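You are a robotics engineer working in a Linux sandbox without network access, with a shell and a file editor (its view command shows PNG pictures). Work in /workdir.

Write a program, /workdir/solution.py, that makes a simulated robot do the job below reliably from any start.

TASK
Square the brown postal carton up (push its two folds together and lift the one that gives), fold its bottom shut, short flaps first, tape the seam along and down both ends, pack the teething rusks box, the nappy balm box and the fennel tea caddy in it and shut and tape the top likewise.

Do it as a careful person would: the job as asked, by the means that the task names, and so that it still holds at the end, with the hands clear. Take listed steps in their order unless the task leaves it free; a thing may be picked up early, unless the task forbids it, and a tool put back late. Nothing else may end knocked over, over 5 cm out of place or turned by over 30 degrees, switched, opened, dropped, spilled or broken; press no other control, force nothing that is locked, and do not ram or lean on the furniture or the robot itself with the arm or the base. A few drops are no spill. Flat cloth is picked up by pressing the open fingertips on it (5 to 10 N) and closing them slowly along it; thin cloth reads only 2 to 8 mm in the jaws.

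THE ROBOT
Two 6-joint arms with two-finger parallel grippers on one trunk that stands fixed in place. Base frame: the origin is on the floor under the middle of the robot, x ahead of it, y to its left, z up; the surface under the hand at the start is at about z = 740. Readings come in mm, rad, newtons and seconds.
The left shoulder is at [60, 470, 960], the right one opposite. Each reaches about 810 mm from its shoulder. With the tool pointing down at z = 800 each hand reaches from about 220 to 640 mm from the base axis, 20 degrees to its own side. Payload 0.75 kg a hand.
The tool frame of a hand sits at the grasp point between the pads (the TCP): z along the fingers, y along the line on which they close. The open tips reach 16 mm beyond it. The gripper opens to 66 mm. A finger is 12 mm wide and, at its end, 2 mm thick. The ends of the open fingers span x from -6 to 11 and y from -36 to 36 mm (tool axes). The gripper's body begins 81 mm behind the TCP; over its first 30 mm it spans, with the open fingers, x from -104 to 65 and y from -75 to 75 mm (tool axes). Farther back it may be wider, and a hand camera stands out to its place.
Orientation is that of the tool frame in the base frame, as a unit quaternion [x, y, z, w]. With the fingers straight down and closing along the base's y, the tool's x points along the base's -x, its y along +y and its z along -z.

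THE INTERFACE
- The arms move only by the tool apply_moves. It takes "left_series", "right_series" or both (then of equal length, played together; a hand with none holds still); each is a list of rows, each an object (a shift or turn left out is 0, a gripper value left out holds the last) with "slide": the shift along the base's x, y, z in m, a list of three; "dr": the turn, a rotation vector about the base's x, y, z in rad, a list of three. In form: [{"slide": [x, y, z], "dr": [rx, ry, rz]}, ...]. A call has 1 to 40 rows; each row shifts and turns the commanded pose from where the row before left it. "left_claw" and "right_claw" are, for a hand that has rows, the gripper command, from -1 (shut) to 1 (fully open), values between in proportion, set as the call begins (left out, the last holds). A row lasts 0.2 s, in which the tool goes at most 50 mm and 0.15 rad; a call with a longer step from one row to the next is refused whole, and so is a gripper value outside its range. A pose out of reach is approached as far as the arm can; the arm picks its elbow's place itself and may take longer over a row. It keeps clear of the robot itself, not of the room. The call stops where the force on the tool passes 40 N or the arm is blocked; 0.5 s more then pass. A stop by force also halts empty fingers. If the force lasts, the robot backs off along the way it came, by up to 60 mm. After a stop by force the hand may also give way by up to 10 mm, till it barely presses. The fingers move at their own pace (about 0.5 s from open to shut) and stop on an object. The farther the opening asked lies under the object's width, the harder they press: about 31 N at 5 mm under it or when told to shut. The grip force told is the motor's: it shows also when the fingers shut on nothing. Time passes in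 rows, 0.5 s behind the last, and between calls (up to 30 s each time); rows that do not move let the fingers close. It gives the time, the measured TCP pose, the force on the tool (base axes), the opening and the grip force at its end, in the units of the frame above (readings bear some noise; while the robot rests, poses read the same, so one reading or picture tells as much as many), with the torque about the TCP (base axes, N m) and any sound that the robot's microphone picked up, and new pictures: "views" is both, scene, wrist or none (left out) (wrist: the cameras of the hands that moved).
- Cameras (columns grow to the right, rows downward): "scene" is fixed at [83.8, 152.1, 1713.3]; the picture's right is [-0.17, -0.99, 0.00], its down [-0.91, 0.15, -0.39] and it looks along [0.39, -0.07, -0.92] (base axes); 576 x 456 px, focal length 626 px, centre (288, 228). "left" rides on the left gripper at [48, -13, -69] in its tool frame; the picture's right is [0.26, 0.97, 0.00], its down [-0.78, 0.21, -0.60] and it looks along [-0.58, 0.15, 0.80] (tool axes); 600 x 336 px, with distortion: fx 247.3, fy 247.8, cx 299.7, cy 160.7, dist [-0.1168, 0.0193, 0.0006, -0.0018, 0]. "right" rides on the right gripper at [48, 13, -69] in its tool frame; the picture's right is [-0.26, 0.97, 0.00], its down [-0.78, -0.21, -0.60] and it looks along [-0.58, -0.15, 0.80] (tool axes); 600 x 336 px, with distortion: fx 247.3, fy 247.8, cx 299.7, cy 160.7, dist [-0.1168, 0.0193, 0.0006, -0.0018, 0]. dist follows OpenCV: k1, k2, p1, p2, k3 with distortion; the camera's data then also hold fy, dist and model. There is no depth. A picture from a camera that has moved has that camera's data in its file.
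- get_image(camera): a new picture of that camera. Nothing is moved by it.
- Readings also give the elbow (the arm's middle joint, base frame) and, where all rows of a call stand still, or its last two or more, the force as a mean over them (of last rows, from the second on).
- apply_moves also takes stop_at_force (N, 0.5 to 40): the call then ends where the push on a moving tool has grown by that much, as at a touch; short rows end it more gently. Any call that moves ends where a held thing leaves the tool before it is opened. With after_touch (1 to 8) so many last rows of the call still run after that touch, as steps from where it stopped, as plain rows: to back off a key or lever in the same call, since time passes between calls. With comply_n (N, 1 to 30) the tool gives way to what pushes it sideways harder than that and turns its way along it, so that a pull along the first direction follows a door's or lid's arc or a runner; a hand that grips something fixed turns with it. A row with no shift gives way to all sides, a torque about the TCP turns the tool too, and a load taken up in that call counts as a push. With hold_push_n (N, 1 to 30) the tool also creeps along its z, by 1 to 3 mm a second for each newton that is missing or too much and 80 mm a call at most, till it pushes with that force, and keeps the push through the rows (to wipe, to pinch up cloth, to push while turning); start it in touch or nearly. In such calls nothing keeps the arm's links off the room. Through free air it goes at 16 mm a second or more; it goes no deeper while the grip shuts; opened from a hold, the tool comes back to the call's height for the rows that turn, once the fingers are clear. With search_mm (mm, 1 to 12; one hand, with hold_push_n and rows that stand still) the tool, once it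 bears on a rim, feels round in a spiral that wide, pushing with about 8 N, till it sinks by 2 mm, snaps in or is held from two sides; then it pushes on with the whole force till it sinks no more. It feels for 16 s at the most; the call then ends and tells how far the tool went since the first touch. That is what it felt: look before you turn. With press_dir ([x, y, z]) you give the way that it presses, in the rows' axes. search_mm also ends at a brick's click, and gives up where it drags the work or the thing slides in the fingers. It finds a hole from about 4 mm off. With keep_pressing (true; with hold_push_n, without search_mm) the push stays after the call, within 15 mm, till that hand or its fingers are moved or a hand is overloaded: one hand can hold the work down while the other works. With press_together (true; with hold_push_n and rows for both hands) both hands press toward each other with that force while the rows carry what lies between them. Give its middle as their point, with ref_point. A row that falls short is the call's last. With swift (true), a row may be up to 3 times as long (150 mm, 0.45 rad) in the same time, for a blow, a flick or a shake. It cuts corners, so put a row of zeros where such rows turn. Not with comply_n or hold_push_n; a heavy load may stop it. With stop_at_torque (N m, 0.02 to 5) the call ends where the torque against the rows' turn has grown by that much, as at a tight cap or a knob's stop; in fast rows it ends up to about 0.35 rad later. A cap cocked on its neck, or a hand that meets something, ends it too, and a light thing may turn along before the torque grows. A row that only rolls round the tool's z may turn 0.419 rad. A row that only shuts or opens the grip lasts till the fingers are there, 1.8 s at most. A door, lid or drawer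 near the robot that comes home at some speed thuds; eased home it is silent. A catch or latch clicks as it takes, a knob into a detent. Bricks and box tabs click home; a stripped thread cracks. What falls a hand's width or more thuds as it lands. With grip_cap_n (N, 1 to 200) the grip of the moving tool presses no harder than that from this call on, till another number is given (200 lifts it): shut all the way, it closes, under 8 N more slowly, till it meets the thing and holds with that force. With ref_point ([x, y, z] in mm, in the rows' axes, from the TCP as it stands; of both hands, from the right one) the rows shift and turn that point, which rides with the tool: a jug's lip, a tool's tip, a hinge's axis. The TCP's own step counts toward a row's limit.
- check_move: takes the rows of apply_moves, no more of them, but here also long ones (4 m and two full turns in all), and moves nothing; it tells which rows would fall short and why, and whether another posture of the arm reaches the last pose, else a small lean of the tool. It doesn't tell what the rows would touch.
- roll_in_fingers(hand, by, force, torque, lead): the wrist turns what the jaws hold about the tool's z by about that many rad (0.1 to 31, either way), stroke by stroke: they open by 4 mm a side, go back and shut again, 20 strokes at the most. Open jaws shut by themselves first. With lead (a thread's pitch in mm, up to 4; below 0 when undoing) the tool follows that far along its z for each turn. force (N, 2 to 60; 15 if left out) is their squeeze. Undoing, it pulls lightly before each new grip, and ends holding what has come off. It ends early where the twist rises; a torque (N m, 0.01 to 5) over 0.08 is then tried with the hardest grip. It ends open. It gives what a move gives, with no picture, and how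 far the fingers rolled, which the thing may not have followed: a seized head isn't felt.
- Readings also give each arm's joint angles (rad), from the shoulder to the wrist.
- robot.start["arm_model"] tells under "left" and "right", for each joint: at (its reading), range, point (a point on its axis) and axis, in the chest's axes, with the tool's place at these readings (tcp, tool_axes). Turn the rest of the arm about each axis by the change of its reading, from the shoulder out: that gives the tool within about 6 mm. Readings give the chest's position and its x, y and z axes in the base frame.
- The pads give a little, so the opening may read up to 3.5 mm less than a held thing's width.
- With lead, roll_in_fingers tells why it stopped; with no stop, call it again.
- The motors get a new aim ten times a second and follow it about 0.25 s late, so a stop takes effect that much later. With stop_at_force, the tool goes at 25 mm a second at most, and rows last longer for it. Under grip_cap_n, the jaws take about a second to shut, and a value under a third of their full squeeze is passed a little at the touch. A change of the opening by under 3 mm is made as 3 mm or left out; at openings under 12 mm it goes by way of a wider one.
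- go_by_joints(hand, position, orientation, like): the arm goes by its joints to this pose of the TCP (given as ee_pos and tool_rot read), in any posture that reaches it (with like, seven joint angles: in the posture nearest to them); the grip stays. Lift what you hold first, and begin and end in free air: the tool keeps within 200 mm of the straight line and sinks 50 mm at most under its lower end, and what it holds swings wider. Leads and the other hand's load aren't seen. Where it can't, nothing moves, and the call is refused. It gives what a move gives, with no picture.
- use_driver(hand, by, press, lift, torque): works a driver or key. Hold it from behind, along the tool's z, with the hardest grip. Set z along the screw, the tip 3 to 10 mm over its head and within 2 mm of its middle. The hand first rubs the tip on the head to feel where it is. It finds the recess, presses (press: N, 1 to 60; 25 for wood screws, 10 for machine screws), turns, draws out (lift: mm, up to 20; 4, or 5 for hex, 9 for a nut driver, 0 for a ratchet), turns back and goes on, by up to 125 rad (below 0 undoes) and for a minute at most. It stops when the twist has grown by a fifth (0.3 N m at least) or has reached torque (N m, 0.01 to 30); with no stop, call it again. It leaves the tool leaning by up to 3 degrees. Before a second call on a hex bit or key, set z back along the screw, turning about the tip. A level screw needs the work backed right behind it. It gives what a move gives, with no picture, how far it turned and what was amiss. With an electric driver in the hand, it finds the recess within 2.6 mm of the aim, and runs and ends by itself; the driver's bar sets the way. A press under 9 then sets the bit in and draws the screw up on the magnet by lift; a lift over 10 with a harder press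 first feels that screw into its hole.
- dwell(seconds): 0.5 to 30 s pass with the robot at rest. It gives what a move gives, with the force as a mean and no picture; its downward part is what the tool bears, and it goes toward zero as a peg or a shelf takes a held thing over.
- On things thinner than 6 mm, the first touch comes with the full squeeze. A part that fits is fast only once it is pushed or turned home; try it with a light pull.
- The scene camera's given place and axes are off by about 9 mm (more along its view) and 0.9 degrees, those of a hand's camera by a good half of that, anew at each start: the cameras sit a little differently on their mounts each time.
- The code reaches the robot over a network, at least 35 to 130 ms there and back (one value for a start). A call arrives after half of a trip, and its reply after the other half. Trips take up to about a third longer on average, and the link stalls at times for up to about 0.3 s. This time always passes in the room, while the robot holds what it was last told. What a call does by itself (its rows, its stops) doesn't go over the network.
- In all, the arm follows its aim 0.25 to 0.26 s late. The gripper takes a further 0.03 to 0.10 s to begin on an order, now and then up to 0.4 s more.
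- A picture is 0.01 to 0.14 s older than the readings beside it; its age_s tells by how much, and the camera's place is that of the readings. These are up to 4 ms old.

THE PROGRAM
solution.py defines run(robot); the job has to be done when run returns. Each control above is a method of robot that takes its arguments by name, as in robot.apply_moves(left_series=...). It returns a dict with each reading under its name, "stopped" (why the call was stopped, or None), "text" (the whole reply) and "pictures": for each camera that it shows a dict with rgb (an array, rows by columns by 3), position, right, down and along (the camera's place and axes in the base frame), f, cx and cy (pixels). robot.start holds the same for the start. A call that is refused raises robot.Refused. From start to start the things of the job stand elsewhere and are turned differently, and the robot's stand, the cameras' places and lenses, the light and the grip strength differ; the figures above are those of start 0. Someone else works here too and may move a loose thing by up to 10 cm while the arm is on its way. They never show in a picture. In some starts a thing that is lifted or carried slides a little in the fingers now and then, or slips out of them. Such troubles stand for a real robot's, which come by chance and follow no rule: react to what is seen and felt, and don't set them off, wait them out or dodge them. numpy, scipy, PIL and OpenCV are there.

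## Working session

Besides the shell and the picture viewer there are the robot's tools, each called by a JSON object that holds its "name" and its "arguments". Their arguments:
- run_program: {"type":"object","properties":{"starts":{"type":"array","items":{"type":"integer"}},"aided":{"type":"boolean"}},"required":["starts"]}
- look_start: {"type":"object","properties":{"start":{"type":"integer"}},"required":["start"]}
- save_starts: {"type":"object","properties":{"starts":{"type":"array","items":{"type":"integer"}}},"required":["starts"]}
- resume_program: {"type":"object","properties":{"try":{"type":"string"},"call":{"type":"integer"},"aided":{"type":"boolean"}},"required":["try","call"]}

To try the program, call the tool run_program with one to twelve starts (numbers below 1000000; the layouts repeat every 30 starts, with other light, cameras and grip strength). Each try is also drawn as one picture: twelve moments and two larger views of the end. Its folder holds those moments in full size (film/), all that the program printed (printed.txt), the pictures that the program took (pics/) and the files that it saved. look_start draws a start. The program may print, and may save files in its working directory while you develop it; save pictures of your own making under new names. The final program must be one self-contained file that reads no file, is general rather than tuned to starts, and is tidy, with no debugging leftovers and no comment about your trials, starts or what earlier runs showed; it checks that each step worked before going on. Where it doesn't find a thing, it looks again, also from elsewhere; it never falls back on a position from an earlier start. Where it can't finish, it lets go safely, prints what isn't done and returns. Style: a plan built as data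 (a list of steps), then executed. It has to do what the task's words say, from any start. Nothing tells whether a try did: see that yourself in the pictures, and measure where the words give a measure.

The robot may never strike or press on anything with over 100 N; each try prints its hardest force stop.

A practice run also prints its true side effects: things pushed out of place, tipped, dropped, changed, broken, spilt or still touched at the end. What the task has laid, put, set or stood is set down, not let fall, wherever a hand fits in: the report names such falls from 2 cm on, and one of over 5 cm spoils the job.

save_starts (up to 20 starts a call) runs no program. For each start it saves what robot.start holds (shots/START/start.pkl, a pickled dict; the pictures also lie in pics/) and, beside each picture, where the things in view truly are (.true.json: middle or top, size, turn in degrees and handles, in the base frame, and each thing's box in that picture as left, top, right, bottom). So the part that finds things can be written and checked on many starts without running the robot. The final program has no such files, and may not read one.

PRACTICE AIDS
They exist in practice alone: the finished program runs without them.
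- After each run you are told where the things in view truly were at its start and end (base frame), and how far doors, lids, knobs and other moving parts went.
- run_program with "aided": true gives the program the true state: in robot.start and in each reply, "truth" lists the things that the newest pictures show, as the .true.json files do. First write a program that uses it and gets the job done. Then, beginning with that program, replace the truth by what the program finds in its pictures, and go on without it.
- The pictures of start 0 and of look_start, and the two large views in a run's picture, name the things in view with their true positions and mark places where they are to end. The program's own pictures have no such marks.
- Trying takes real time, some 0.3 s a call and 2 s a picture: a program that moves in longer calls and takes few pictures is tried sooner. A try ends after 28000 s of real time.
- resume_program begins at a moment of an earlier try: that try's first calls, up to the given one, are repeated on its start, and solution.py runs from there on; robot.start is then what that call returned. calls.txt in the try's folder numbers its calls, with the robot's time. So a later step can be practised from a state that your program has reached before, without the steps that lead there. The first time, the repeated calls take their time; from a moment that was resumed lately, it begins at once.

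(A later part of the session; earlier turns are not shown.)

{"name": "run_program", "arguments": {"starts": [31,32,33,34], "aided": true}}

```text
start 31: the program ran to its end; ended at 473 s after 251 calls; force stops 0; side effects: none; picture: runs/086_start31/film.png
truly, at the start (base frame, mm): teething rusks box middle [516.0, 367.0, 779.0], turned -68.0 degrees; brown postal carton inside top [337.0, 2.0, 828.0], turned -86.0 degrees; nappy balm box middle [354.0, 302.0, 761.0], turned -64.0 degrees; fennel tea caddy middle [436.0, 334.0, 780.0], turned -68.0 degrees; brown postal carton left bottom flap middle [289.0, 34.0, 749.0], turned to 0.0 degrees (shut 90.0, open 0.0); brown postal carton front bottom flap middle [288.0, -1.0, 742.0], turned to 0.0 degrees (shut 90.0, open 0.0); brown postal carton left wall middle [379.0, 40.0, 749.0], turned to 2.0 degrees (shut 90.0, open 0.0); brown postal carton back bottom flap middle [300.0, -171.0, 752.0], turned to 0.0 degrees (shut 90.0, open 0.0); brown postal carton back wall middle [393.0, -164.0, 752.0], turned to 178.0 degrees (shut 90.0, open 0.0); brown postal carton left top flap middle [468.0, 47.0, 749.0], turned to 0.0 degrees (shut 90.0, open 0.0); cream goods tray middle [437.0, 335.0, 747.0], turned -68.0 degrees; brown postal carton front top flap middle [475.0, 12.0, 742.0], turned to 0.0 degrees (shut 90.0, open 0.0); brown postal carton back top flap middle [487.0, -157.0, 752.0], turned to 0.0 degrees (shut 90.0, open 0.0)
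truly, at the end (base frame, mm): brown postal carton middle [269.0, 25.0, 876.0], turned -82.0 degrees; teething rusks box middle [516.0, 367.0, 779.0], turned -68.0 degrees; brown postal carton inside top [354.0, 38.0, 921.0], turned -82.0 degrees; nappy balm box middle [354.0, 302.0, 761.0], turned -64.0 degrees; fennel tea caddy middle [436.0, 334.0, 780.0], turned -68.0 degrees; brown postal carton left bottom flap middle [337.0, 162.0, 966.0], turned to -7.4 degrees (shut 90.0, open 0.0); brown postal carton left wall middle [338.0, 156.0, 876.0], turned to 88.4 degrees (shut 90.0, open 0.0); brown postal carton back bottom flap middle [442.0, 46.0, 970.0], turned to -0.8 degrees (shut 90.0, open 0.0); brown postal carton front bottom flap middle [269.0, 26.0, 970.0], turned to 0.3 degrees (shut 90.0, open 0.0); brown postal carton right bottom flap middle [373.0, -95.0, 965.0], turned to -12.9 degrees (shut 90.0, open 0.0); brown postal carton back wall middle [441.0, 46.0, 876.0], turned to 91.6 degrees (shut 90.0, open 0.0); brown postal carton right wall middle [372.0, -85.0, 876.0], turned to 88.4 degrees (shut 90.0, open 0.0); brown postal carton left top flap middle [338.0, 156.0, 787.0], turned to -0.1 degrees (shut 90.0, open 0.0); brown postal carton back top flap middle [440.0, 45.0, 783.0], turned to 1.5 degrees (shut 90.0, open 0.0); red tape gun middle [466.0, -395.0, 769.0], turned 27.0 degrees; brown postal carton front top flap middle [269.0, 26.0, 783.0], turned to 1.3 degrees (shut 90.0, open 0.0)
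truly, parts that move: brown postal carton left bottom flap turns from 90 (shut) to 0 (open) degrees: 0 at the start, -7.4 to 0.8 on the way, -7.4 at the end; brown postal carton front bottom flap turns from 90 (shut) to 0 (open) degrees: 0 at the start, -0.4 to 0.5 on the way, 0.3 at the end; brown postal carton left wall turns from 90 (shut) to 0 (open) degrees: 2 at the start, 2 to 135 on the way, 88.4 at the end; brown postal carton back bottom flap turns from 90 (shut) to 0 (open) degrees: 0 at the start, -4.6 to 0.2 on the way, -0.8 at the end; brown postal carton back wall turns from 90 (shut) to 0 (open) degrees: 178 at the start, 45 to 178 on the way, 91.6 at the end; brown postal carton left top flap turns from 90 (shut) to 0 (open) degrees: 0 at the start, -0.1 to 0 on the way, -0.1 at the end; brown postal carton front top flap turns from 90 (shut) to 0 (open) degrees: 0 at the start, 0 to 1.4 on the way, 1.3 at the end; brown postal carton back top flap turns from 90 (shut) to 0 (open) degrees: 0 at the start, 0 to 2.5 on the way, 1.5 at the end
Trying to square the carton up: injected.
Trying to stand it bottom up: injected.
After that: the left hand can't reach [ 410.  102. 1063.].
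Trying to spread the long bottom flaps: the right hand can't reach [481.   6. 994.].
Trying to spread the long bottom flaps: the right hand can't reach [481.   6. 994.].
Trying to spread the long bottom flaps: the right hand can't reach [476.   8. 996.].
Trying to spread the long bottom flaps: the right hand can't reach [479.   9. 994.].
Not done: spread the long bottom flaps; fold the short bottom flaps; turn the seam toward the gun; fold the long bottom flaps; hold the bottom shut; tape the bottom; tip the carton over; set it on its bottom; pack the teething rusks box; pack the nappy balm box; pack the fennel tea caddy; turn the carton for its short flaps; fold the short top flaps; turn the seam toward the gun; fold the long top flaps; hold the top shut; tape the top; take the hands away

start 32: the program ran to its end; ended at 179 s after 111 calls; force stops 0; side effects: parcel is still touched; picture: runs/086_start32/film.png
truly, at the start (base frame, mm): brown postal carton middle [388.0, 53.0, 742.0], turned -91.0 degrees; teething rusks box middle [503.0, 275.0, 779.0], turned -88.0 degrees; brown postal carton inside top [343.0, 53.0, 828.0], turned -91.0 degrees; nappy balm box middle [328.0, 270.0, 761.0], turned -84.0 degrees; fennel tea caddy middle [416.0, 272.0, 780.0], turned -88.0 degrees; brown postal carton left wall middle [389.0, 88.0, 749.0], turned to 2.0 degrees (shut 90.0, open 0.0); brown postal carton front bottom flap middle [294.0, 54.0, 742.0], turned to 0.0 degrees (shut 90.0, open 0.0); brown postal carton left bottom flap middle [299.0, 89.0, 749.0], turned to 0.0 degrees (shut 90.0, open 0.0); brown postal carton back wall middle [385.0, -117.0, 752.0], turned to 178.0 degrees (shut 90.0, open 0.0); brown postal carton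 back bottom flap middle [291.0, -116.0, 752.0], turned to 0.0 degrees (shut 90.0, open 0.0); brown postal carton left top flap middle [478.0, 86.0, 749.0], turned to 0.0 degrees (shut 90.0, open 0.0); brown postal carton front top flap middle [482.0, 51.0, 742.0], turned to 0.0 degrees (shut 90.0, open 0.0); cream goods tray middle [418.0, 273.0, 747.0], turned -88.0 degrees; brown postal carton back top flap middle [479.0, -119.0, 752.0], turned to 0.0 degrees (shut 90.0, open 0.0); red tape gun middle [427.0, -332.0, 769.0], turned 17.0 degrees; postal carton leaflet middle [767.0, 99.0, 873.0], turned -78.0 degrees
truly, at the end (base frame, mm): brown postal carton middle [170.0, -71.0, 838.0], turned -76.0 degrees; teething rusks box middle [503.0, 275.0, 779.0], turned -88.0 degrees; brown postal carton inside top [187.0, -84.0, 933.0], turned -76.0 degrees; nappy balm box middle [328.0, 270.0, 761.0], turned -84.0 degrees; fennel tea caddy middle [416.0, 272.0, 780.0], turned -88.0 degrees; brown postal carton back wall middle [246.0, -222.0, 861.0], turned to 159.5 degrees (shut 90.0, open 0.0); brown postal carton back bottom flap middle [174.0, -251.0, 914.0], turned to -0.4 degrees (shut 90.0, open 0.0); brown postal carton right bottom flap middle [167.0, -289.0, 877.0], turned to -0.0 degrees (shut 90.0, open 0.0); brown postal carton back top flap middle [319.0, -194.0, 808.0], turned to -0.1 degrees (shut 90.0, open 0.0); red tape gun middle [426.0, -340.0, 769.0], turned 19.0 degrees; brown postal carton left top flap middle [250.0, -4.0, 821.0], turned to -0.1 degrees (shut 90.0, open 0.0); cream goods tray middle [418.0, 273.0, 747.0], turned -88.0 degrees; brown postal carton left wall middle [180.0, -31.0, 872.0], turned to 20.5 degrees (shut 90.0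, open 0.0); brown postal carton front bottom flap middle [99.0, -99.0, 891.0], turned to 0.9 degrees (shut 90.0, open 0.0); brown postal carton left bottom flap middle [111.0, -58.0, 923.0], turned to 0.1 degrees (shut 90.0, open 0.0); brown postal carton front top flap middle [243.0, -43.0, 785.0], turned to 1.2 degrees (shut 90.0, open 0.0)
truly, parts that move: brown postal carton left wall turns from 90 (shut) to 0 (open) degrees: 2 at the start, 2 to 85.8 on the way, 20.5 at the end; brown postal carton front bottom flap turns from 90 (shut) to 0 (open) degrees: 0 at the start, 0 to 1.1 on the way, 0.9 at the end; brown postal carton left bottom flap turns from 90 (shut) to 0 (open) degrees: 0 at the start, 0 to 0.1 on the way, 0.1 at the end; brown postal carton back wall turns from 90 (shut) to 0 (open) degrees: 178 at the start, 94.2 to 178 on the way, 159.5 at the end; brown postal carton back bottom flap turns from 90 (shut) to 0 (open) degrees: 0 at the start, -0.4 to 1.5 on the way, -0.4 at the end; brown postal carton left top flap turns from 90 (shut) to 0 (open) degrees: 0 at the start, -0.1 to 0 on the way, -0.1 at the end; brown postal carton front top flap turns from 90 (shut) to 0 (open) degrees: 0 at the start, 0 to 1.3 on the way, 1.2 at the end; brown postal carton back top flap turns from 90 (shut) to 0 (open) degrees: 0 at the start, -0.1 to 0 on the way, -0.1 at the end
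Trying to square the carton up: injected.
After that: the carton isn't to be seen as expected.
Trying to square the carton up: the carton isn't to be seen as expected.
After that: the carton isn't to be seen as expected.
Trying to square the carton up: the carton isn't to be seen as expected.
After that: the carton isn't to be seen as expected.
Trying to square the carton up: the carton isn't to be seen as expected.
After that: the carton isn't to be seen as expected.
Not done: square the carton up; stand it bottom up; spread the long bottom flaps; fold the short bottom flaps; turn the seam toward the gun; fold the long bottom flaps; hold the bottom shut; tape the bottom; tip the carton over; set it on its bottom; pack the teething rusks box; pack the nappy balm box; pack the fennel tea caddy; turn the carton for its short flaps; fold the short top flaps; turn the seam toward the gun; fold the long top flaps; hold the top shut; tape the top; take the hands away

start 33: the program ran to its end; ended at 1875 s after 949 calls; force stops 0; side effects: none; picture: runs/086_start33/film.png
truly, at the start (base frame, mm): brown postal carton middle [441.0, 16.0, 742.0], turned -91.0 degrees; teething rusks box middle [494.0, 307.0, 779.0], turned -87.0 degrees; brown postal carton inside top [397.0, 17.0, 828.0], turned -91.0 degrees; nappy balm box middle [319.0, 299.0, 761.0], turned -83.0 degrees; fennel tea caddy middle [407.0, 303.0, 780.0], turned -87.0 degrees; brown postal carton front bottom flap middle [348.0, 17.0, 742.0], turned to 0.0 degrees (shut 90.0, open 0.0); brown postal carton left bottom flap middle [352.0, 53.0, 749.0], turned to 0.0 degrees (shut 90.0, open 0.0); brown postal carton back bottom flap middle [345.0, -152.0, 752.0], turned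 to 0.0 degrees (shut 90.0, open 0.0); brown postal carton left wall middle [442.0, 51.0, 749.0], turned to 2.0 degrees (shut 90.0, open 0.0); brown postal carton back wall middle [439.0, -154.0, 752.0], turned to 178.0 degrees (shut 90.0, open 0.0); cream goods tray middle [409.0, 303.0, 747.0], turned -87.0 degrees; brown postal carton left top flap middle [532.0, 50.0, 749.0], turned to 0.0 degrees (shut 90.0, open 0.0); brown postal carton front top flap middle [535.0, 15.0, 742.0], turned to 0.0 degrees (shut 90.0, open 0.0); brown postal carton back top flap middle [533.0, -155.0, 752.0], turned to 0.0 degrees (shut 90.0, open 0.0); red tape gun middle [459.0, -416.0, 769.0], turned 31.0 degrees
truly, at the end (base frame, mm): brown postal carton middle [371.0, 7.0, 792.0], turned 12.0 degrees; cream goods tray middle [409.0, 303.0, 747.0], turned -87.0 degrees; red tape gun middle [466.0, -414.0, 769.0], turned 31.0 degrees; brown postal carton back top flap middle [405.0, -119.0, 843.0], turned to 89.9 degrees (shut 90.0, open 0.0); brown postal carton back wall middle [415.0, -161.0, 792.0], turned to 92.3 degrees (shut 90.0, open 0.0); brown postal carton left top flap middle [316.0, -92.0, 839.0], turned to 90.0 degrees (shut 90.0, open 0.0); brown postal carton left wall middle [274.0, -103.0, 792.0], turned to 87.7 degrees (shut 90.0, open 0.0); brown postal carton front top flap middle [381.0, -35.0, 843.0], turned to 90.3 degrees (shut 90.0, open 0.0); brown postal carton right top flap middle [471.0, -61.0, 834.0], turned to 97.4 degrees (shut 90.0, open 0.0); brown postal carton right wall middle [512.0, -51.0, 792.0], turned to 87.7 degrees (shut 90.0, open 0.0)
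truly, parts that move: brown postal carton front bottom flap turns from 90 (shut) to 0 (open) degrees: 0 at the start, -28.5 to 90.4 on the way, 90 at the end; brown postal carton left bottom flap turns from 90 (shut) to 0 (open) degrees: 0 at the start, -1.3 to 157.7 on the way, 89.7 at the end; brown postal carton back bottom flap turns from 90 (shut) to 0 (open) degrees: 0 at the start, -33 to 90.5 on the way, 90.1 at the end; brown postal carton left wall turns from 90 (shut) to 0 (open) degrees: 2 at the start, 2 to 133.8 on the way, 87.7 at the end; brown postal carton back wall turns from 90 (shut) to 0 (open) degrees: 178 at the start, 46.2 to 178 on the way, 92.3 at the end; brown postal carton left top flap turns from 90 (shut) to 0 (open) degrees: 0 at the start, -0.9 to 93.8 on the way, 90 at the end; brown postal carton front top flap turns from 90 (shut) to 0 (open) degrees: 0 at the start, -52 to 90.3 on the way, 90.3 at the end; brown postal carton back top flap turns from 90 (shut) to 0 (open) degrees: 0 at the start, -51.5 to 90.4 on the way, 89.9 at the end
Trying to draw the flat carton into reach: injected.
Trying to square the carton up: injected.
Trying to fold the long bottom flaps: injected.
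Trying to tape the bottom: injected.
Trying to pack the teething rusks box: stopped in row 5 (left hand): the held thing left the tool; the commanded pose is now the measured one.
Trying to pack the fennel tea caddy: injected.
Trying to turn the carton for its short flaps: injected.
Trying to hold the top shut: injected.
Trying to tape the top: injected.
The carton is packed and taped.

start 34: the program ran to its end; ended at 361 s after 219 calls; force stops 0; side effects: none; picture: runs/086_start34/film.png
truly, at the start (base frame, mm): brown postal carton middle [378.0, 7.0, 742.0], turned -82.0 degrees; teething rusks box middle [567.0, 294.0, 779.0], turned -104.0 degrees; brown postal carton inside top [334.0, 1.0, 828.0], turned -82.0 degrees; nappy balm box middle [397.0, 336.0, 761.0], turned -100.0 degrees; fennel tea caddy middle [483.0, 315.0, 780.0], turned -104.0 degrees; brown postal carton front bottom flap middle [285.0, -6.0, 742.0], turned to 0.0 degrees (shut 90.0, open 0.0); brown postal carton left wall middle [373.0, 42.0, 749.0], turned to 2.0 degrees (shut 90.0, open 0.0); brown postal carton back wall middle [403.0, -161.0, 752.0], turned to 178.0 degrees (shut 90.0, open 0.0); brown postal carton left bottom flap middle [284.0, 29.0, 749.0], turned to 0.0 degrees (shut 90.0, open 0.0); brown postal carton back bottom flap middle [310.0, -174.0, 752.0], turned to 0.0 degrees (shut 90.0, open 0.0); brown postal carton front top flap middle [471.0, 21.0, 742.0], turned to 0.0 degrees (shut 90.0, open 0.0); brown postal carton left top flap middle [462.0, 55.0, 749.0], turned to 0.0 degrees (shut 90.0, open 0.0); brown postal carton back top flap middle [496.0, -147.0, 752.0], turned to 0.0 degrees (shut 90.0, open 0.0); cream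 goods tray middle [485.0, 314.0, 747.0], turned -104.0 degrees
truly, at the end (base frame, mm): brown postal carton middle [412.0, -29.0, 742.0], turned -80.0 degrees; teething rusks box middle [567.0, 294.0, 779.0], turned -104.0 degrees; brown postal carton inside top [369.0, -37.0, 828.0], turned -80.0 degrees; nappy balm box middle [397.0, 336.0, 761.0], turned -100.0 degrees; fennel tea caddy middle [483.0, 315.0, 780.0], turned -104.0 degrees; brown postal carton back bottom flap middle [345.0, -183.0, 843.0], turned to 0.2 degrees (shut 90.0, open 0.0); brown postal carton back wall middle [437.0, -166.0, 843.0], turned to 145.0 degrees (shut 90.0, open 0.0); brown postal carton right bottom flap middle [357.0, -233.0, 791.0], turned to 0.1 degrees (shut 90.0, open 0.0); brown postal carton right wall middle [446.0, -217.0, 791.0], turned to 35.0 degrees (shut 90.0, open 0.0); brown postal carton back top flap middle [529.0, -150.0, 843.0], turned to 0.1 degrees (shut 90.0, open 0.0); brown postal carton left wall middle [403.0, 22.0, 794.0], turned to 35.0 degrees (shut 90.0, open 0.0); brown postal carton left bottom flap middle [315.0, 6.0, 794.0], turned to 0.0 degrees (shut 90.0, open 0.0); brown postal carton left top flap middle [492.0, 37.0, 794.0], turned to 0.1 degrees (shut 90.0, open 0.0); brown postal carton right top flap middle [534.0, -201.0, 791.0], turned to -0.0 degrees (shut 90.0, open 0.0); cream goods tray middle [485.0, 314.0, 747.0], turned -104.0 degrees; red tape gun middle [546.0, -422.0, 769.0], turned 1.0 degrees
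truly, parts that move: brown postal carton front bottom flap turns from 90 (shut) to 0 (open) degrees: 0 at the start, 0 to 1 on the way, 1 at the end; brown postal carton left wall turns from 90 (shut) to 0 (open) degrees: 2 at the start, 2 to 93.5 on the way, 35 at the end; brown postal carton back wall turns from 90 (shut) to 0 (open) degrees: 178 at the start, 86.5 to 178 on the way, 145 at the end; brown postal carton left bottom flap turns from 90 (shut) to 0 (open) degrees: 0 at the start, 0 to 0 on the way, 0 at the end; brown postal carton back bottom flap turns from 90 (shut) to 0 (open) degrees: 0 at the start, 0 to 0.2 on the way, 0.2 at the end; brown postal carton front top flap turns from 90 (shut) to 0 (open) degrees: 0 at the start, 0 to 1.2 on the way, 1.2 at the end; brown postal carton left top flap turns from 90 (shut) to 0 (open) degrees: 0 at the start, 0 to 0.1 on the way, 0.1 at the end; brown postal carton back top flap turns from 90 (shut) to 0 (open) degrees: 0 at the start, 0 to 0.1 on the way, 0.1 at the end
Trying to square the carton up: injected.
Trying to square the carton up: the fingers met nothing.
Trying to square the carton up: the fingers met nothing.
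Trying to square the carton up: the fingers met nothing.
Not done: square the carton up; stand it bottom up; spread the long bottom flaps; fold the short bottom flaps; turn the seam toward the gun; fold the long bottom flaps; hold the bottom shut; tape the bottom; tip the carton over; set it on its bottom; pack the teething rusks box; pack the nappy balm box; pack the fennel tea caddy; turn the carton for its short flaps; fold the short top flaps; turn the seam toward the gun; fold the long top flaps; hold the top shut; tape the top; take the hands away
```

```bash
cd /workdir; ls dev dev/f; wc -l dev/f/*.py; ls runs | tail -12; cat dev/B; cat dev/LS
```

```text
dev:
B
FILES
L
LS
R
RP
S
TP
build.sh
cfg.py
dry.py
e1.py
e2.py
e3.py
e4.py
e5.py
e6.py
e7.py
ed.py
f
f_079
f_083
f_085
fitj.py
fitk.py
fl.py
fo.py
fo_old.py
ft.py
gaps.py
geo.py
gun.py
ld.py
lib0.py
lib1.py
m.py
o.py
ov.py
ov_079.py
pk.py
plot.py
rp.py
see.py
sheet.py
slips.py
solution_085.py
sq.py
sq_old.py
st.py
t1.py
t10.py
t2.py
t3.py
t4.py
t5.py
t6.py
t7.py
t8.py
t9.py
t_cal.py
t_fing.py
t_goods.py
t_gun.py
t_held.py
tc.py
tp.py
vt.py

dev/f:
a_base.py
b_arm.py
c_see.py
d_models.py
e_eyes.py
g_carton.py
h_things.py
i_plan.py
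   94 dev/f/a_base.py
  271 dev/f/b_arm.py
  312 dev/f/c_see.py
  107 dev/f/d_models.py
  142 dev/f/e_eyes.py
  569 dev/f/g_carton.py
  270 dev/f/h_things.py
   59 dev/f/i_plan.py
 1824 total
083_start45
083_start46
084_start40
084_start46
084_start47
084_start48
085_start60
085_start65
086_start31
086_start32
086_start33
086_start34
#!/usr/bin/env python3
# B [truth=ctg] [until=N] [halt=1] [dump=0] [from=RUNDIR:STEP[:k]] | B final : build solution.py
import sys, glob, pickle, py_compile
src = ''.join(open(f).read().rstrip() + '\n\n\n' for f in sorted(glob.glob('/workdir/dev/f/*.py'))).rstrip() + '\n'
if sys.argv[1:] != ['final']:
    C = dict(truth='')
    for a in sys.argv[1:]:
        k, v = a.split('='); C[k] = int(v) if v.isdigit() else v
    if 'fault' in C:   # fault=31@2:23,3:10/32@...
        def home(n):
            R = pickle.loads(pickle.load(open(sorted(glob.glob('/workdir/runs/*_start%s/steps.pkl' % n))[-1], 'rb'))[2])['readings']; return list(R['left_ee_pos']) + list(R['right_ee_pos'])
        C['fault'] = [(home(k.split('@')[0]), dict(tuple(map(int, f.split(':'))) for f in k.split('@')[1].split(','))) for k in C['fault'].split('/')]
    if 'from' in C:
        d, step, *k = C.pop('from').split(':'); L = []
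        with open(glob.glob('/workdir/runs/%s*' % d)[0] + '/steps.pkl', 'rb') as f:
            while True:
                try: L.append(pickle.load(f))
                except EOFError: break
        C['call'], C['first'], C['state'] = [l for l in L if l[1] == int(step)][int(k[0]) if k else 0]; print('resume', glob.glob('/workdir/runs/%s*' % d)[0], 'call', C['call'])
    src += '\nCFG = %r\n' % C + open('/workdir/dev/ov.py').read()
open('/workdir/solution.py', 'w').write(src); py_compile.compile('/workdir/solution.py', doraise=True)
#!/bin/bash
# events of the runs with this number
for d in /workdir/runs/$1*; do echo "## $(basename $d)"; awk '/=====/{s=$2" "$3; if($2=="END")print "END"; next} /STOP|TROUBLE|FAIL|HEARD [^s]|UNSEEN|!!/{print s": "$0}' $d/log.txt | grep -v "stand_up: !! joints" | cut -c1-170; done
```

```bash
cd /workdir; cat dev/f/a_base.py dev/f/b_arm.py
```

```text
"""Square up a postal carton, fold and tape its bottom, pack the three goods, and fold and tape its top.

Lengths are in mm, forces in N, and angles in degrees unless they belong to joints or rotation vectors.
The job is the list PLAN at the end of the file; every step looks, acts and checks what it did.
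"""
import re
from collections import namedtuple
from contextlib import suppress

import cv2
import numpy as np
from scipy.spatial.transform import Rotation

TABLE = 740.0
X, Y, Z = np.eye(3)
ZERO = np.zeros(3)
DOWN = np.diag([-1.0, 1.0, -1.0])
HANDS = {"left": 1, "right": -1}


class Trouble(Exception):
    """A step didn't come out as it should."""


def check(condition, complaint):
    if not condition:
        raise Trouble(complaint)


# ---------------------------------------------------------------- geometry

def vec(*values):
    return np.array(values, float)


def unit(v):
    return np.asarray(v, float) / np.linalg.norm(v)


def sind(angle):
    return np.sin(np.radians(angle))


def cosd(angle):
    return np.cos(np.radians(angle))


def wrap(angle, period=360):
    return (angle + period / 2) % period - period / 2


def ramp(value, low, high):
    return np.clip((value - low) / (high - low), 0, 1)


def mix(one, other, t):
    return one + (other - one) * t


def from_rotvec(v):
    return cv2.Rodrigues(np.asarray(v, float))[0]


def to_rotvec(R):
    return Rotation.from_matrix(R).as_rotvec()


def rot(axis, angle):
    return from_rotvec(unit(axis) * np.radians(angle))


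def slerp(R0, R1, t):
    return from_rotvec(to_rotvec(R1 @ R0.T) * t) @ R0


def axes_zy(z, y):
    """The axes whose z is given and whose y is nearest to the given one."""
    x = unit(np.cross(y, z))
    return np.column_stack([x, np.cross(unit(z), x), unit(z)])


def axes_zx(z, x):
    """The axes whose z is given and whose x is nearest to the given one."""
    return axes_zy(z, np.cross(z, x))


def heading(direction):
    return np.degrees(np.arctan2(direction[1], direction[0]))


def at_height(point, z):
    return vec(point[0], point[1], z)


# ---------------------------------------------------------------- moving the arms

TO_ELBOW, FOREARM, TO_TCP, TO_TIP = vec(59.55, 0, 300), 300.0, 199.7, 16.0
STIFFNESS = vec(80, 220, 180, 25, 40, 15)
PLAY = np.radians([0.13, 0.25, 0.23, 0.2, 0.15, 0.17])
PLAY_PER_GIVE = vec(0, 0.5, 0.3, 0, 0, 0.2)
OPEN = 66.0

Arm = namedtuple("Arm", "position axes jacobian elbow wrist")
Pose = namedtuple("Pose", "position axes force", defaults=[ZERO])
Load = namedtuple("Load", "weight centre contact", defaults=[0, ZERO, ZERO])
BASE = Pose(ZERO, np.eye(3))


def tip_at(point, axes, force=ZERO):
    """The pose that has the fingertips at this point, pushing with this force."""
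    return Pose(point - TO_TIP * axes[:, 2], axes, force)


def moved(pose, shift):
    return pose._replace(position=pose.position + shift)


def between(one, other, t):
    return Pose(mix(one.position, other.position, t), slerp(one.axes, other.axes, t), mix(one.force, other.force, t))


def listed(path):
    return path if isinstance(path, list) else [path]


def within(frame, poses):
    """A pose, or a list of poses, that is given in a frame, in the base's axes."""
    if isinstance(poses, list):
        return [within(frame, pose) for pose in poses]
    return Pose(frame.position + frame.axes @ poses.position, frame.axes @ poses.axes, frame.axes @ poses.force)


def points_in(frame, points):
    return frame.position + np.asarray(points) @ frame.axes.T


def inverted(frame):
    return Pose(-frame.axes.T @ frame.position, frame.axes.T)


def both(pose, *waypoints):
    """A path for each hand: pose(side, *waypoint), where side is 1 on the left and -1 on the right."""
    return {hand: [pose(side, *waypoint) for waypoint in waypoints or [()]] for hand, side in HANDS.items()}


def shoulder(hand):
    return vec(60, 470 * HANDS[hand], 960)


def forward(hand, q):
    """Where an arm's parts are at these joint angles."""
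    side, base = -HANDS[hand], shoulder(hand)
    waist = from_rotvec(side * q[0] * Z)
    elbow = base + waist @ from_rotvec(q[1] * Y) @ TO_ELBOW
    forearm = waist @ from_rotvec((q[1] + q[2]) * Y)
    wrist = elbow + FOREARM * forearm[:, 2]
    rolled = forearm @ from_rotvec(side * q[3] * Z)
    axes = rolled @ from_rotvec(q[4] * Y) @ from_rotvec(side * q[5] * Z)
    position = wrist + TO_TCP * axes[:, 2]
    hinges = vec(side * Z, waist[:, 1], waist[:, 1], side * forearm[:, 2], rolled[:, 1], side * axes[:, 2])
    levers = position - vec(base, base, elbow, wrist, wrist, wrist)
    return Arm(position, axes, np.c_[np.cross(hinges, levers) / 1000, hinges].T, elbow, wrist)


def inverse(hand, pose, near=None):
    """The joint angles for a pose of the tool: those nearest to `near`, or those with the wrist unwound."""
    side, upper = -HANDS[hand], np.linalg.norm(TO_ELBOW)
    to_wrist = pose.position - TO_TCP * pose.axes[:, 2] - shoulder(hand)
    cosine = (to_wrist @ to_wrist - upper ** 2 - FOREARM ** 2) / (2 * upper * FOREARM)
    if cosine > 1.02:
        raise Trouble(f"the {hand} hand can't reach {pose.position.round()}")
    bend, crook = np.arccos(min(cosine, 1)), np.arctan2(TO_ELBOW[0], TO_ELBOW[2])
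    waist = np.arctan2(to_wrist[1], to_wrist[0])
    lean = np.arctan2(np.hypot(*to_wrist[:2]), to_wrist[2])
    lean -= np.arctan2(FOREARM * np.sin(bend), upper + FOREARM * np.cos(bend))
    M = (from_rotvec(waist * Z) @ from_rotvec((lean + bend) * Y)).T @ pose.axes
    q = vec(side * waist, lean - crook, bend + crook, side * np.arctan2(M[1, 2], M[0, 2]),
            np.arccos(np.clip(M[2, 2], -1, 1)), side * np.arctan2(M[2, 1], -M[2, 0]))
    if near is None:
        return q
    postures = [q, q * vec(1, 1, 1, 1, -1, 1) + vec(0, 0, 0, np.pi, 0, np.pi)]
    postures = [near + wrap(posture - near, 2 * np.pi) for posture in postures]
    return min(postures, key=lambda posture: np.abs(posture - near).sum())


def sag(arm, hand):
    """How far the soft joints give under the arm's own weight."""
    def lever(point, pivot, joint):
        return np.cross(point - pivot, Z) @ arm.jacobian[3:, joint] / 1000

    return np.radians([0, lever(1.1 * arm.elbow + 1.2 * arm.wrist + 0.5 * arm.position, 2.8 * shoulder(hand), 1),
                       lever(0.4 * arm.wrist + 1.2 * arm.position, 1.6 * arm.elbow, 2),
                       2.2 * lever(arm.position, arm.wrist, 3), 1.2 * lever(arm.position, arm.wrist, 4), 0])


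def strain(arm, force, point):
    """How far the joints must be driven on for a point of the tool to exert this force."""
    return arm.jacobian.T @ np.r_[force, np.cross(arm.axes @ point, force) / 1000] / STIFFNESS


class Hand:
    """One arm. `reading` is where its tool is read to be, `pose` where it is given the joints' `offsets`, and `goal`
    where it should be. `aim` is what the motors are told, which lies beyond the goal by as much as the joints give
    under weight, friction and the wanted push."""

    def __init__(self, name, readings):
        self.name = name
        self.offsets, self.slack = np.zeros((2, 6))
        self.read(readings)
        self.load, self.holds = Load(), False
        self.goal = self.pose
        self.aim = self.aims([self.goal])[0]

    def read(self, readings):
        self.reading = Pose(vec(*readings[f"{self.name}_ee_pos"]),
                            Rotation.from_quat(readings[f"{self.name}_tool_rot"]).as_matrix())
        self.angles = np.delete(readings[f"{self.name}_joint angles"], 2)
        self.force = vec(*readings[f"{self.name}_force"])
        self.opening = readings[f"{self.name}_grip_width"]
        self.correct(self.offsets)

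    def correct(self, offsets):
        self.offsets, self.joints = offsets, self.angles + offsets
        told, true = forward(self.name, self.angles), forward(self.name, self.joints)
        self.pose = Pose(self.reading.position + true.position - told.position,
                         true.axes @ told.axes.T @ self.reading.axes)
        self.tip = self.pose.position + TO_TIP * self.pose.axes[:, 2]

    def aims(self, poses):
        q, driven, aims = self.joints, None, []
        for pose in [self.goal] + poses:
            q = inverse(self.name, pose, q)
            arm = forward(self.name, q)
            push = strain(arm, pose.force, self.load.contact)
            if driven is not None:
                self.slack = np.clip(self.slack + np.degrees(q + push - driven) / 0.15, -1, 1)
                give = push + sag(arm, self.name) + strain(arm, self.load.weight * Z, self.load.centre)
                give += (PLAY + PLAY_PER_GIVE * abs(give)) * self.slack
                aims.append(Pose(*forward(self.name, q + give - self.offsets)[:2]))
            driven = q + push
        return aims

    def row(self, aim):
        slide, turn = aim.position - self.aim.position, to_rotvec(aim.axes @ self.aim.axes.T)
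        slide = np.round(slide * 49 / max(49, np.linalg.norm(slide)), 1)
        turn = np.round(turn * 0.147 / max(0.147, np.linalg.norm(turn)), 3)
        self.aim = Pose(self.aim.position + slide, from_rotvec(turn) @ self.aim.axes)
        return {"slide": np.round(slide / 1000, 4).tolist(), "dr": turn.tolist()}

    def trim(self, gain=0.7, along=None):
        """Has the next move make up for the miss of the last one, which must not be due to a touch."""
        miss = self.pose.position - self.goal.position
        if along is None:
            turn = from_rotvec(gain * to_rotvec(self.pose.axes @ self.goal.axes.T))
            self.aim = Pose(self.aim.position + gain * miss, turn @ self.aim.axes)
        else:
            self.aim = moved(self.aim, gain * (miss @ along) * along)


class Arms:
    """Both arms. Paths are given as left=... and right=..., each a pose or a list of poses in the given frame."""

    def __init__(self, robot):
        self.robot = robot
        self.hands = {name: Hand(name, robot.start) for name in HANDS}
        self.left, self.right = self.hands.values()
        self.heard = ""

    def note(self, reply):
        for hand in self.hands.values():
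            hand.read(reply)
        self.heard += str(reply.get("heard") or "")
        return reply

    def go(self, frame=BASE, speed=30, turn=0.11, rest=1, options=None, **paths):
        """Follows the paths together, at most `speed` mm and `turn` rad a row, and rests for some rows."""
        paths = {name: within(frame, listed(path)) for name, path in paths.items()}
        poses = {name: [self.hands[name].goal] for name in paths}
        for k in range(max(map(len, paths.values()))):
            legs = {name: (poses[name][-1], path[min(k, len(path) - 1)]) for name, path in paths.items()}
            count = max(max(np.linalg.norm(b.position - a.position) / speed,
                            np.linalg.norm(b.force - a.force) / min(3, 0.4 * speed),
                            np.linalg.norm(to_rotvec(b.axes @ a.axes.T)) / turn, 1) for a, b in legs.values())
            for name, leg in legs.items():
                poses[name] += [between(*leg, t) for t in np.linspace(0, 1, 1 + int(np.ceil(count)))[1:]]
        aims = {name: self.hands[name].aims(row[1:] + row[-1:] * rest) for name, row in poses.items()}
        for name, row in poses.items():
            self.hands[name].goal = row[-1]
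        self.heard = ""
        self.play(aims, options or {})

    def play(self, aims, options):
        """Sends the rows. A stop slackens both arms; after a harmless one they take up their way again. A load at
        arm's length can read as a push, and open fingers that shift on the card as a thing let go."""
        stops = 0
        while any(aims.values()):
            rows = {f"{name}_series": [self.hands[name].row(aim) for aim in row[:40]] for name, row in aims.items()}
            why = self.note(self.robot.apply_moves(**rows, **options))["stopped"]
            if not why:
                aims = {name: row[40:] for name, row in aims.items()}
                continue
            stops += 1
            reached = int((re.findall(r"row (\d+)", why) or [1])[0])
            left_over = max(1, len(next(iter(aims.values()))) - reached + 1)
            for name, hand in self.hands.items():
                row = aims.get(name, [hand.aim] * left_over)[-left_over:]
                aims[name] = [between(hand.reading, row[0], t) for t in np.linspace(0, 1, 6)[1:]] + row
                hand.aim = hand.reading
            if "left the tool" in why:
                allowed = 0 if self.left.holds or self.right.holds else 3
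            else:
                allowed = 1 if self.right.load.weight else 0
            if stops > allowed:
                for hand in self.hands.values():
                    hand.goal = hand.pose
                raise Trouble(why)

    def fly(self, frame=BASE, speed=30, **paths):
        """Follows paths that end in free air."""
        self.go(frame, speed, **paths)
        for name in paths:
            self.hands[name].trim()

    def swing(self, frame=BASE, **paths):
        """Goes through free air to the paths' ends by turning each joint evenly."""
        ends = {name: (inverse(name, self.hands[name].goal, self.hands[name].joints),
                       inverse(name, within(frame, listed(path)[-1]))) for name, path in paths.items()}
        shares = np.linspace(0, 1, 2 + int(max(np.abs(b - a).max() for a, b in ends.values()) / 0.2))[1:]
        self.fly(**{name: [Pose(*forward(name, mix(*end, t))[:2]) for t in shares] for name, end in ends.items()})

    def grip(self, force=200, **openings):
        """Sets the fingers' opening; 0 shuts them, with at most this force."""
        options = {f"{name}_claw": min(1.0, 2 * opening / OPEN - 1) for name, opening in openings.items()}
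        hands = {name: self.hands[name] for name in openings}
        for hand in hands.values():
            hand.holds = False
        self.go(rest=3 if force == 200 else 7, options={**options, "grip_cap_n": force},
                **{name: hand.goal for name, hand in hands.items()})
        for name, hand in hands.items():
            hand.holds = openings[name] == 0 and hand.opening > 0.3

    def touch(self, frame, **paths):
        """Lowers the hands in small steps until they stop following; gives how far above the paths' ends that was."""
        poses = {name: within(frame, listed(path)[-1]) for name, path in paths.items()}
        step, height, heights = 2.5, 7.0, {}
        self.go(speed=5, **{name: moved(pose, height * Z) for name, pose in poses.items()})
        free = {name: (self.hands[name].pose.position[2] - self.hands[name].goal.position[2], self.hands[name].force[2])
                for name in poses}
        while len(heights) < len(poses):
            height -= step
            if height < -18:
                raise Trouble("the fingers met nothing")
            before = {name: self.hands[name].pose.position[2] for name in poses if name not in heights}
            self.go(speed=4, **{name: moved(poses[name], height * Z) for name in before})
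            for name, was in before.items():
                hand, (miss, force) = self.hands[name], free[name]
                z = hand.pose.position[2]
                if hand.force[2] - force > 12 or (was - z < 0.2 * step and z - hand.goal.position[2] - miss > 3):
                    heights[name] = z - poses[name].position[2]
        return heights

    def wait(self, seconds):
        self.note(self.robot.dwell(seconds=seconds))
```

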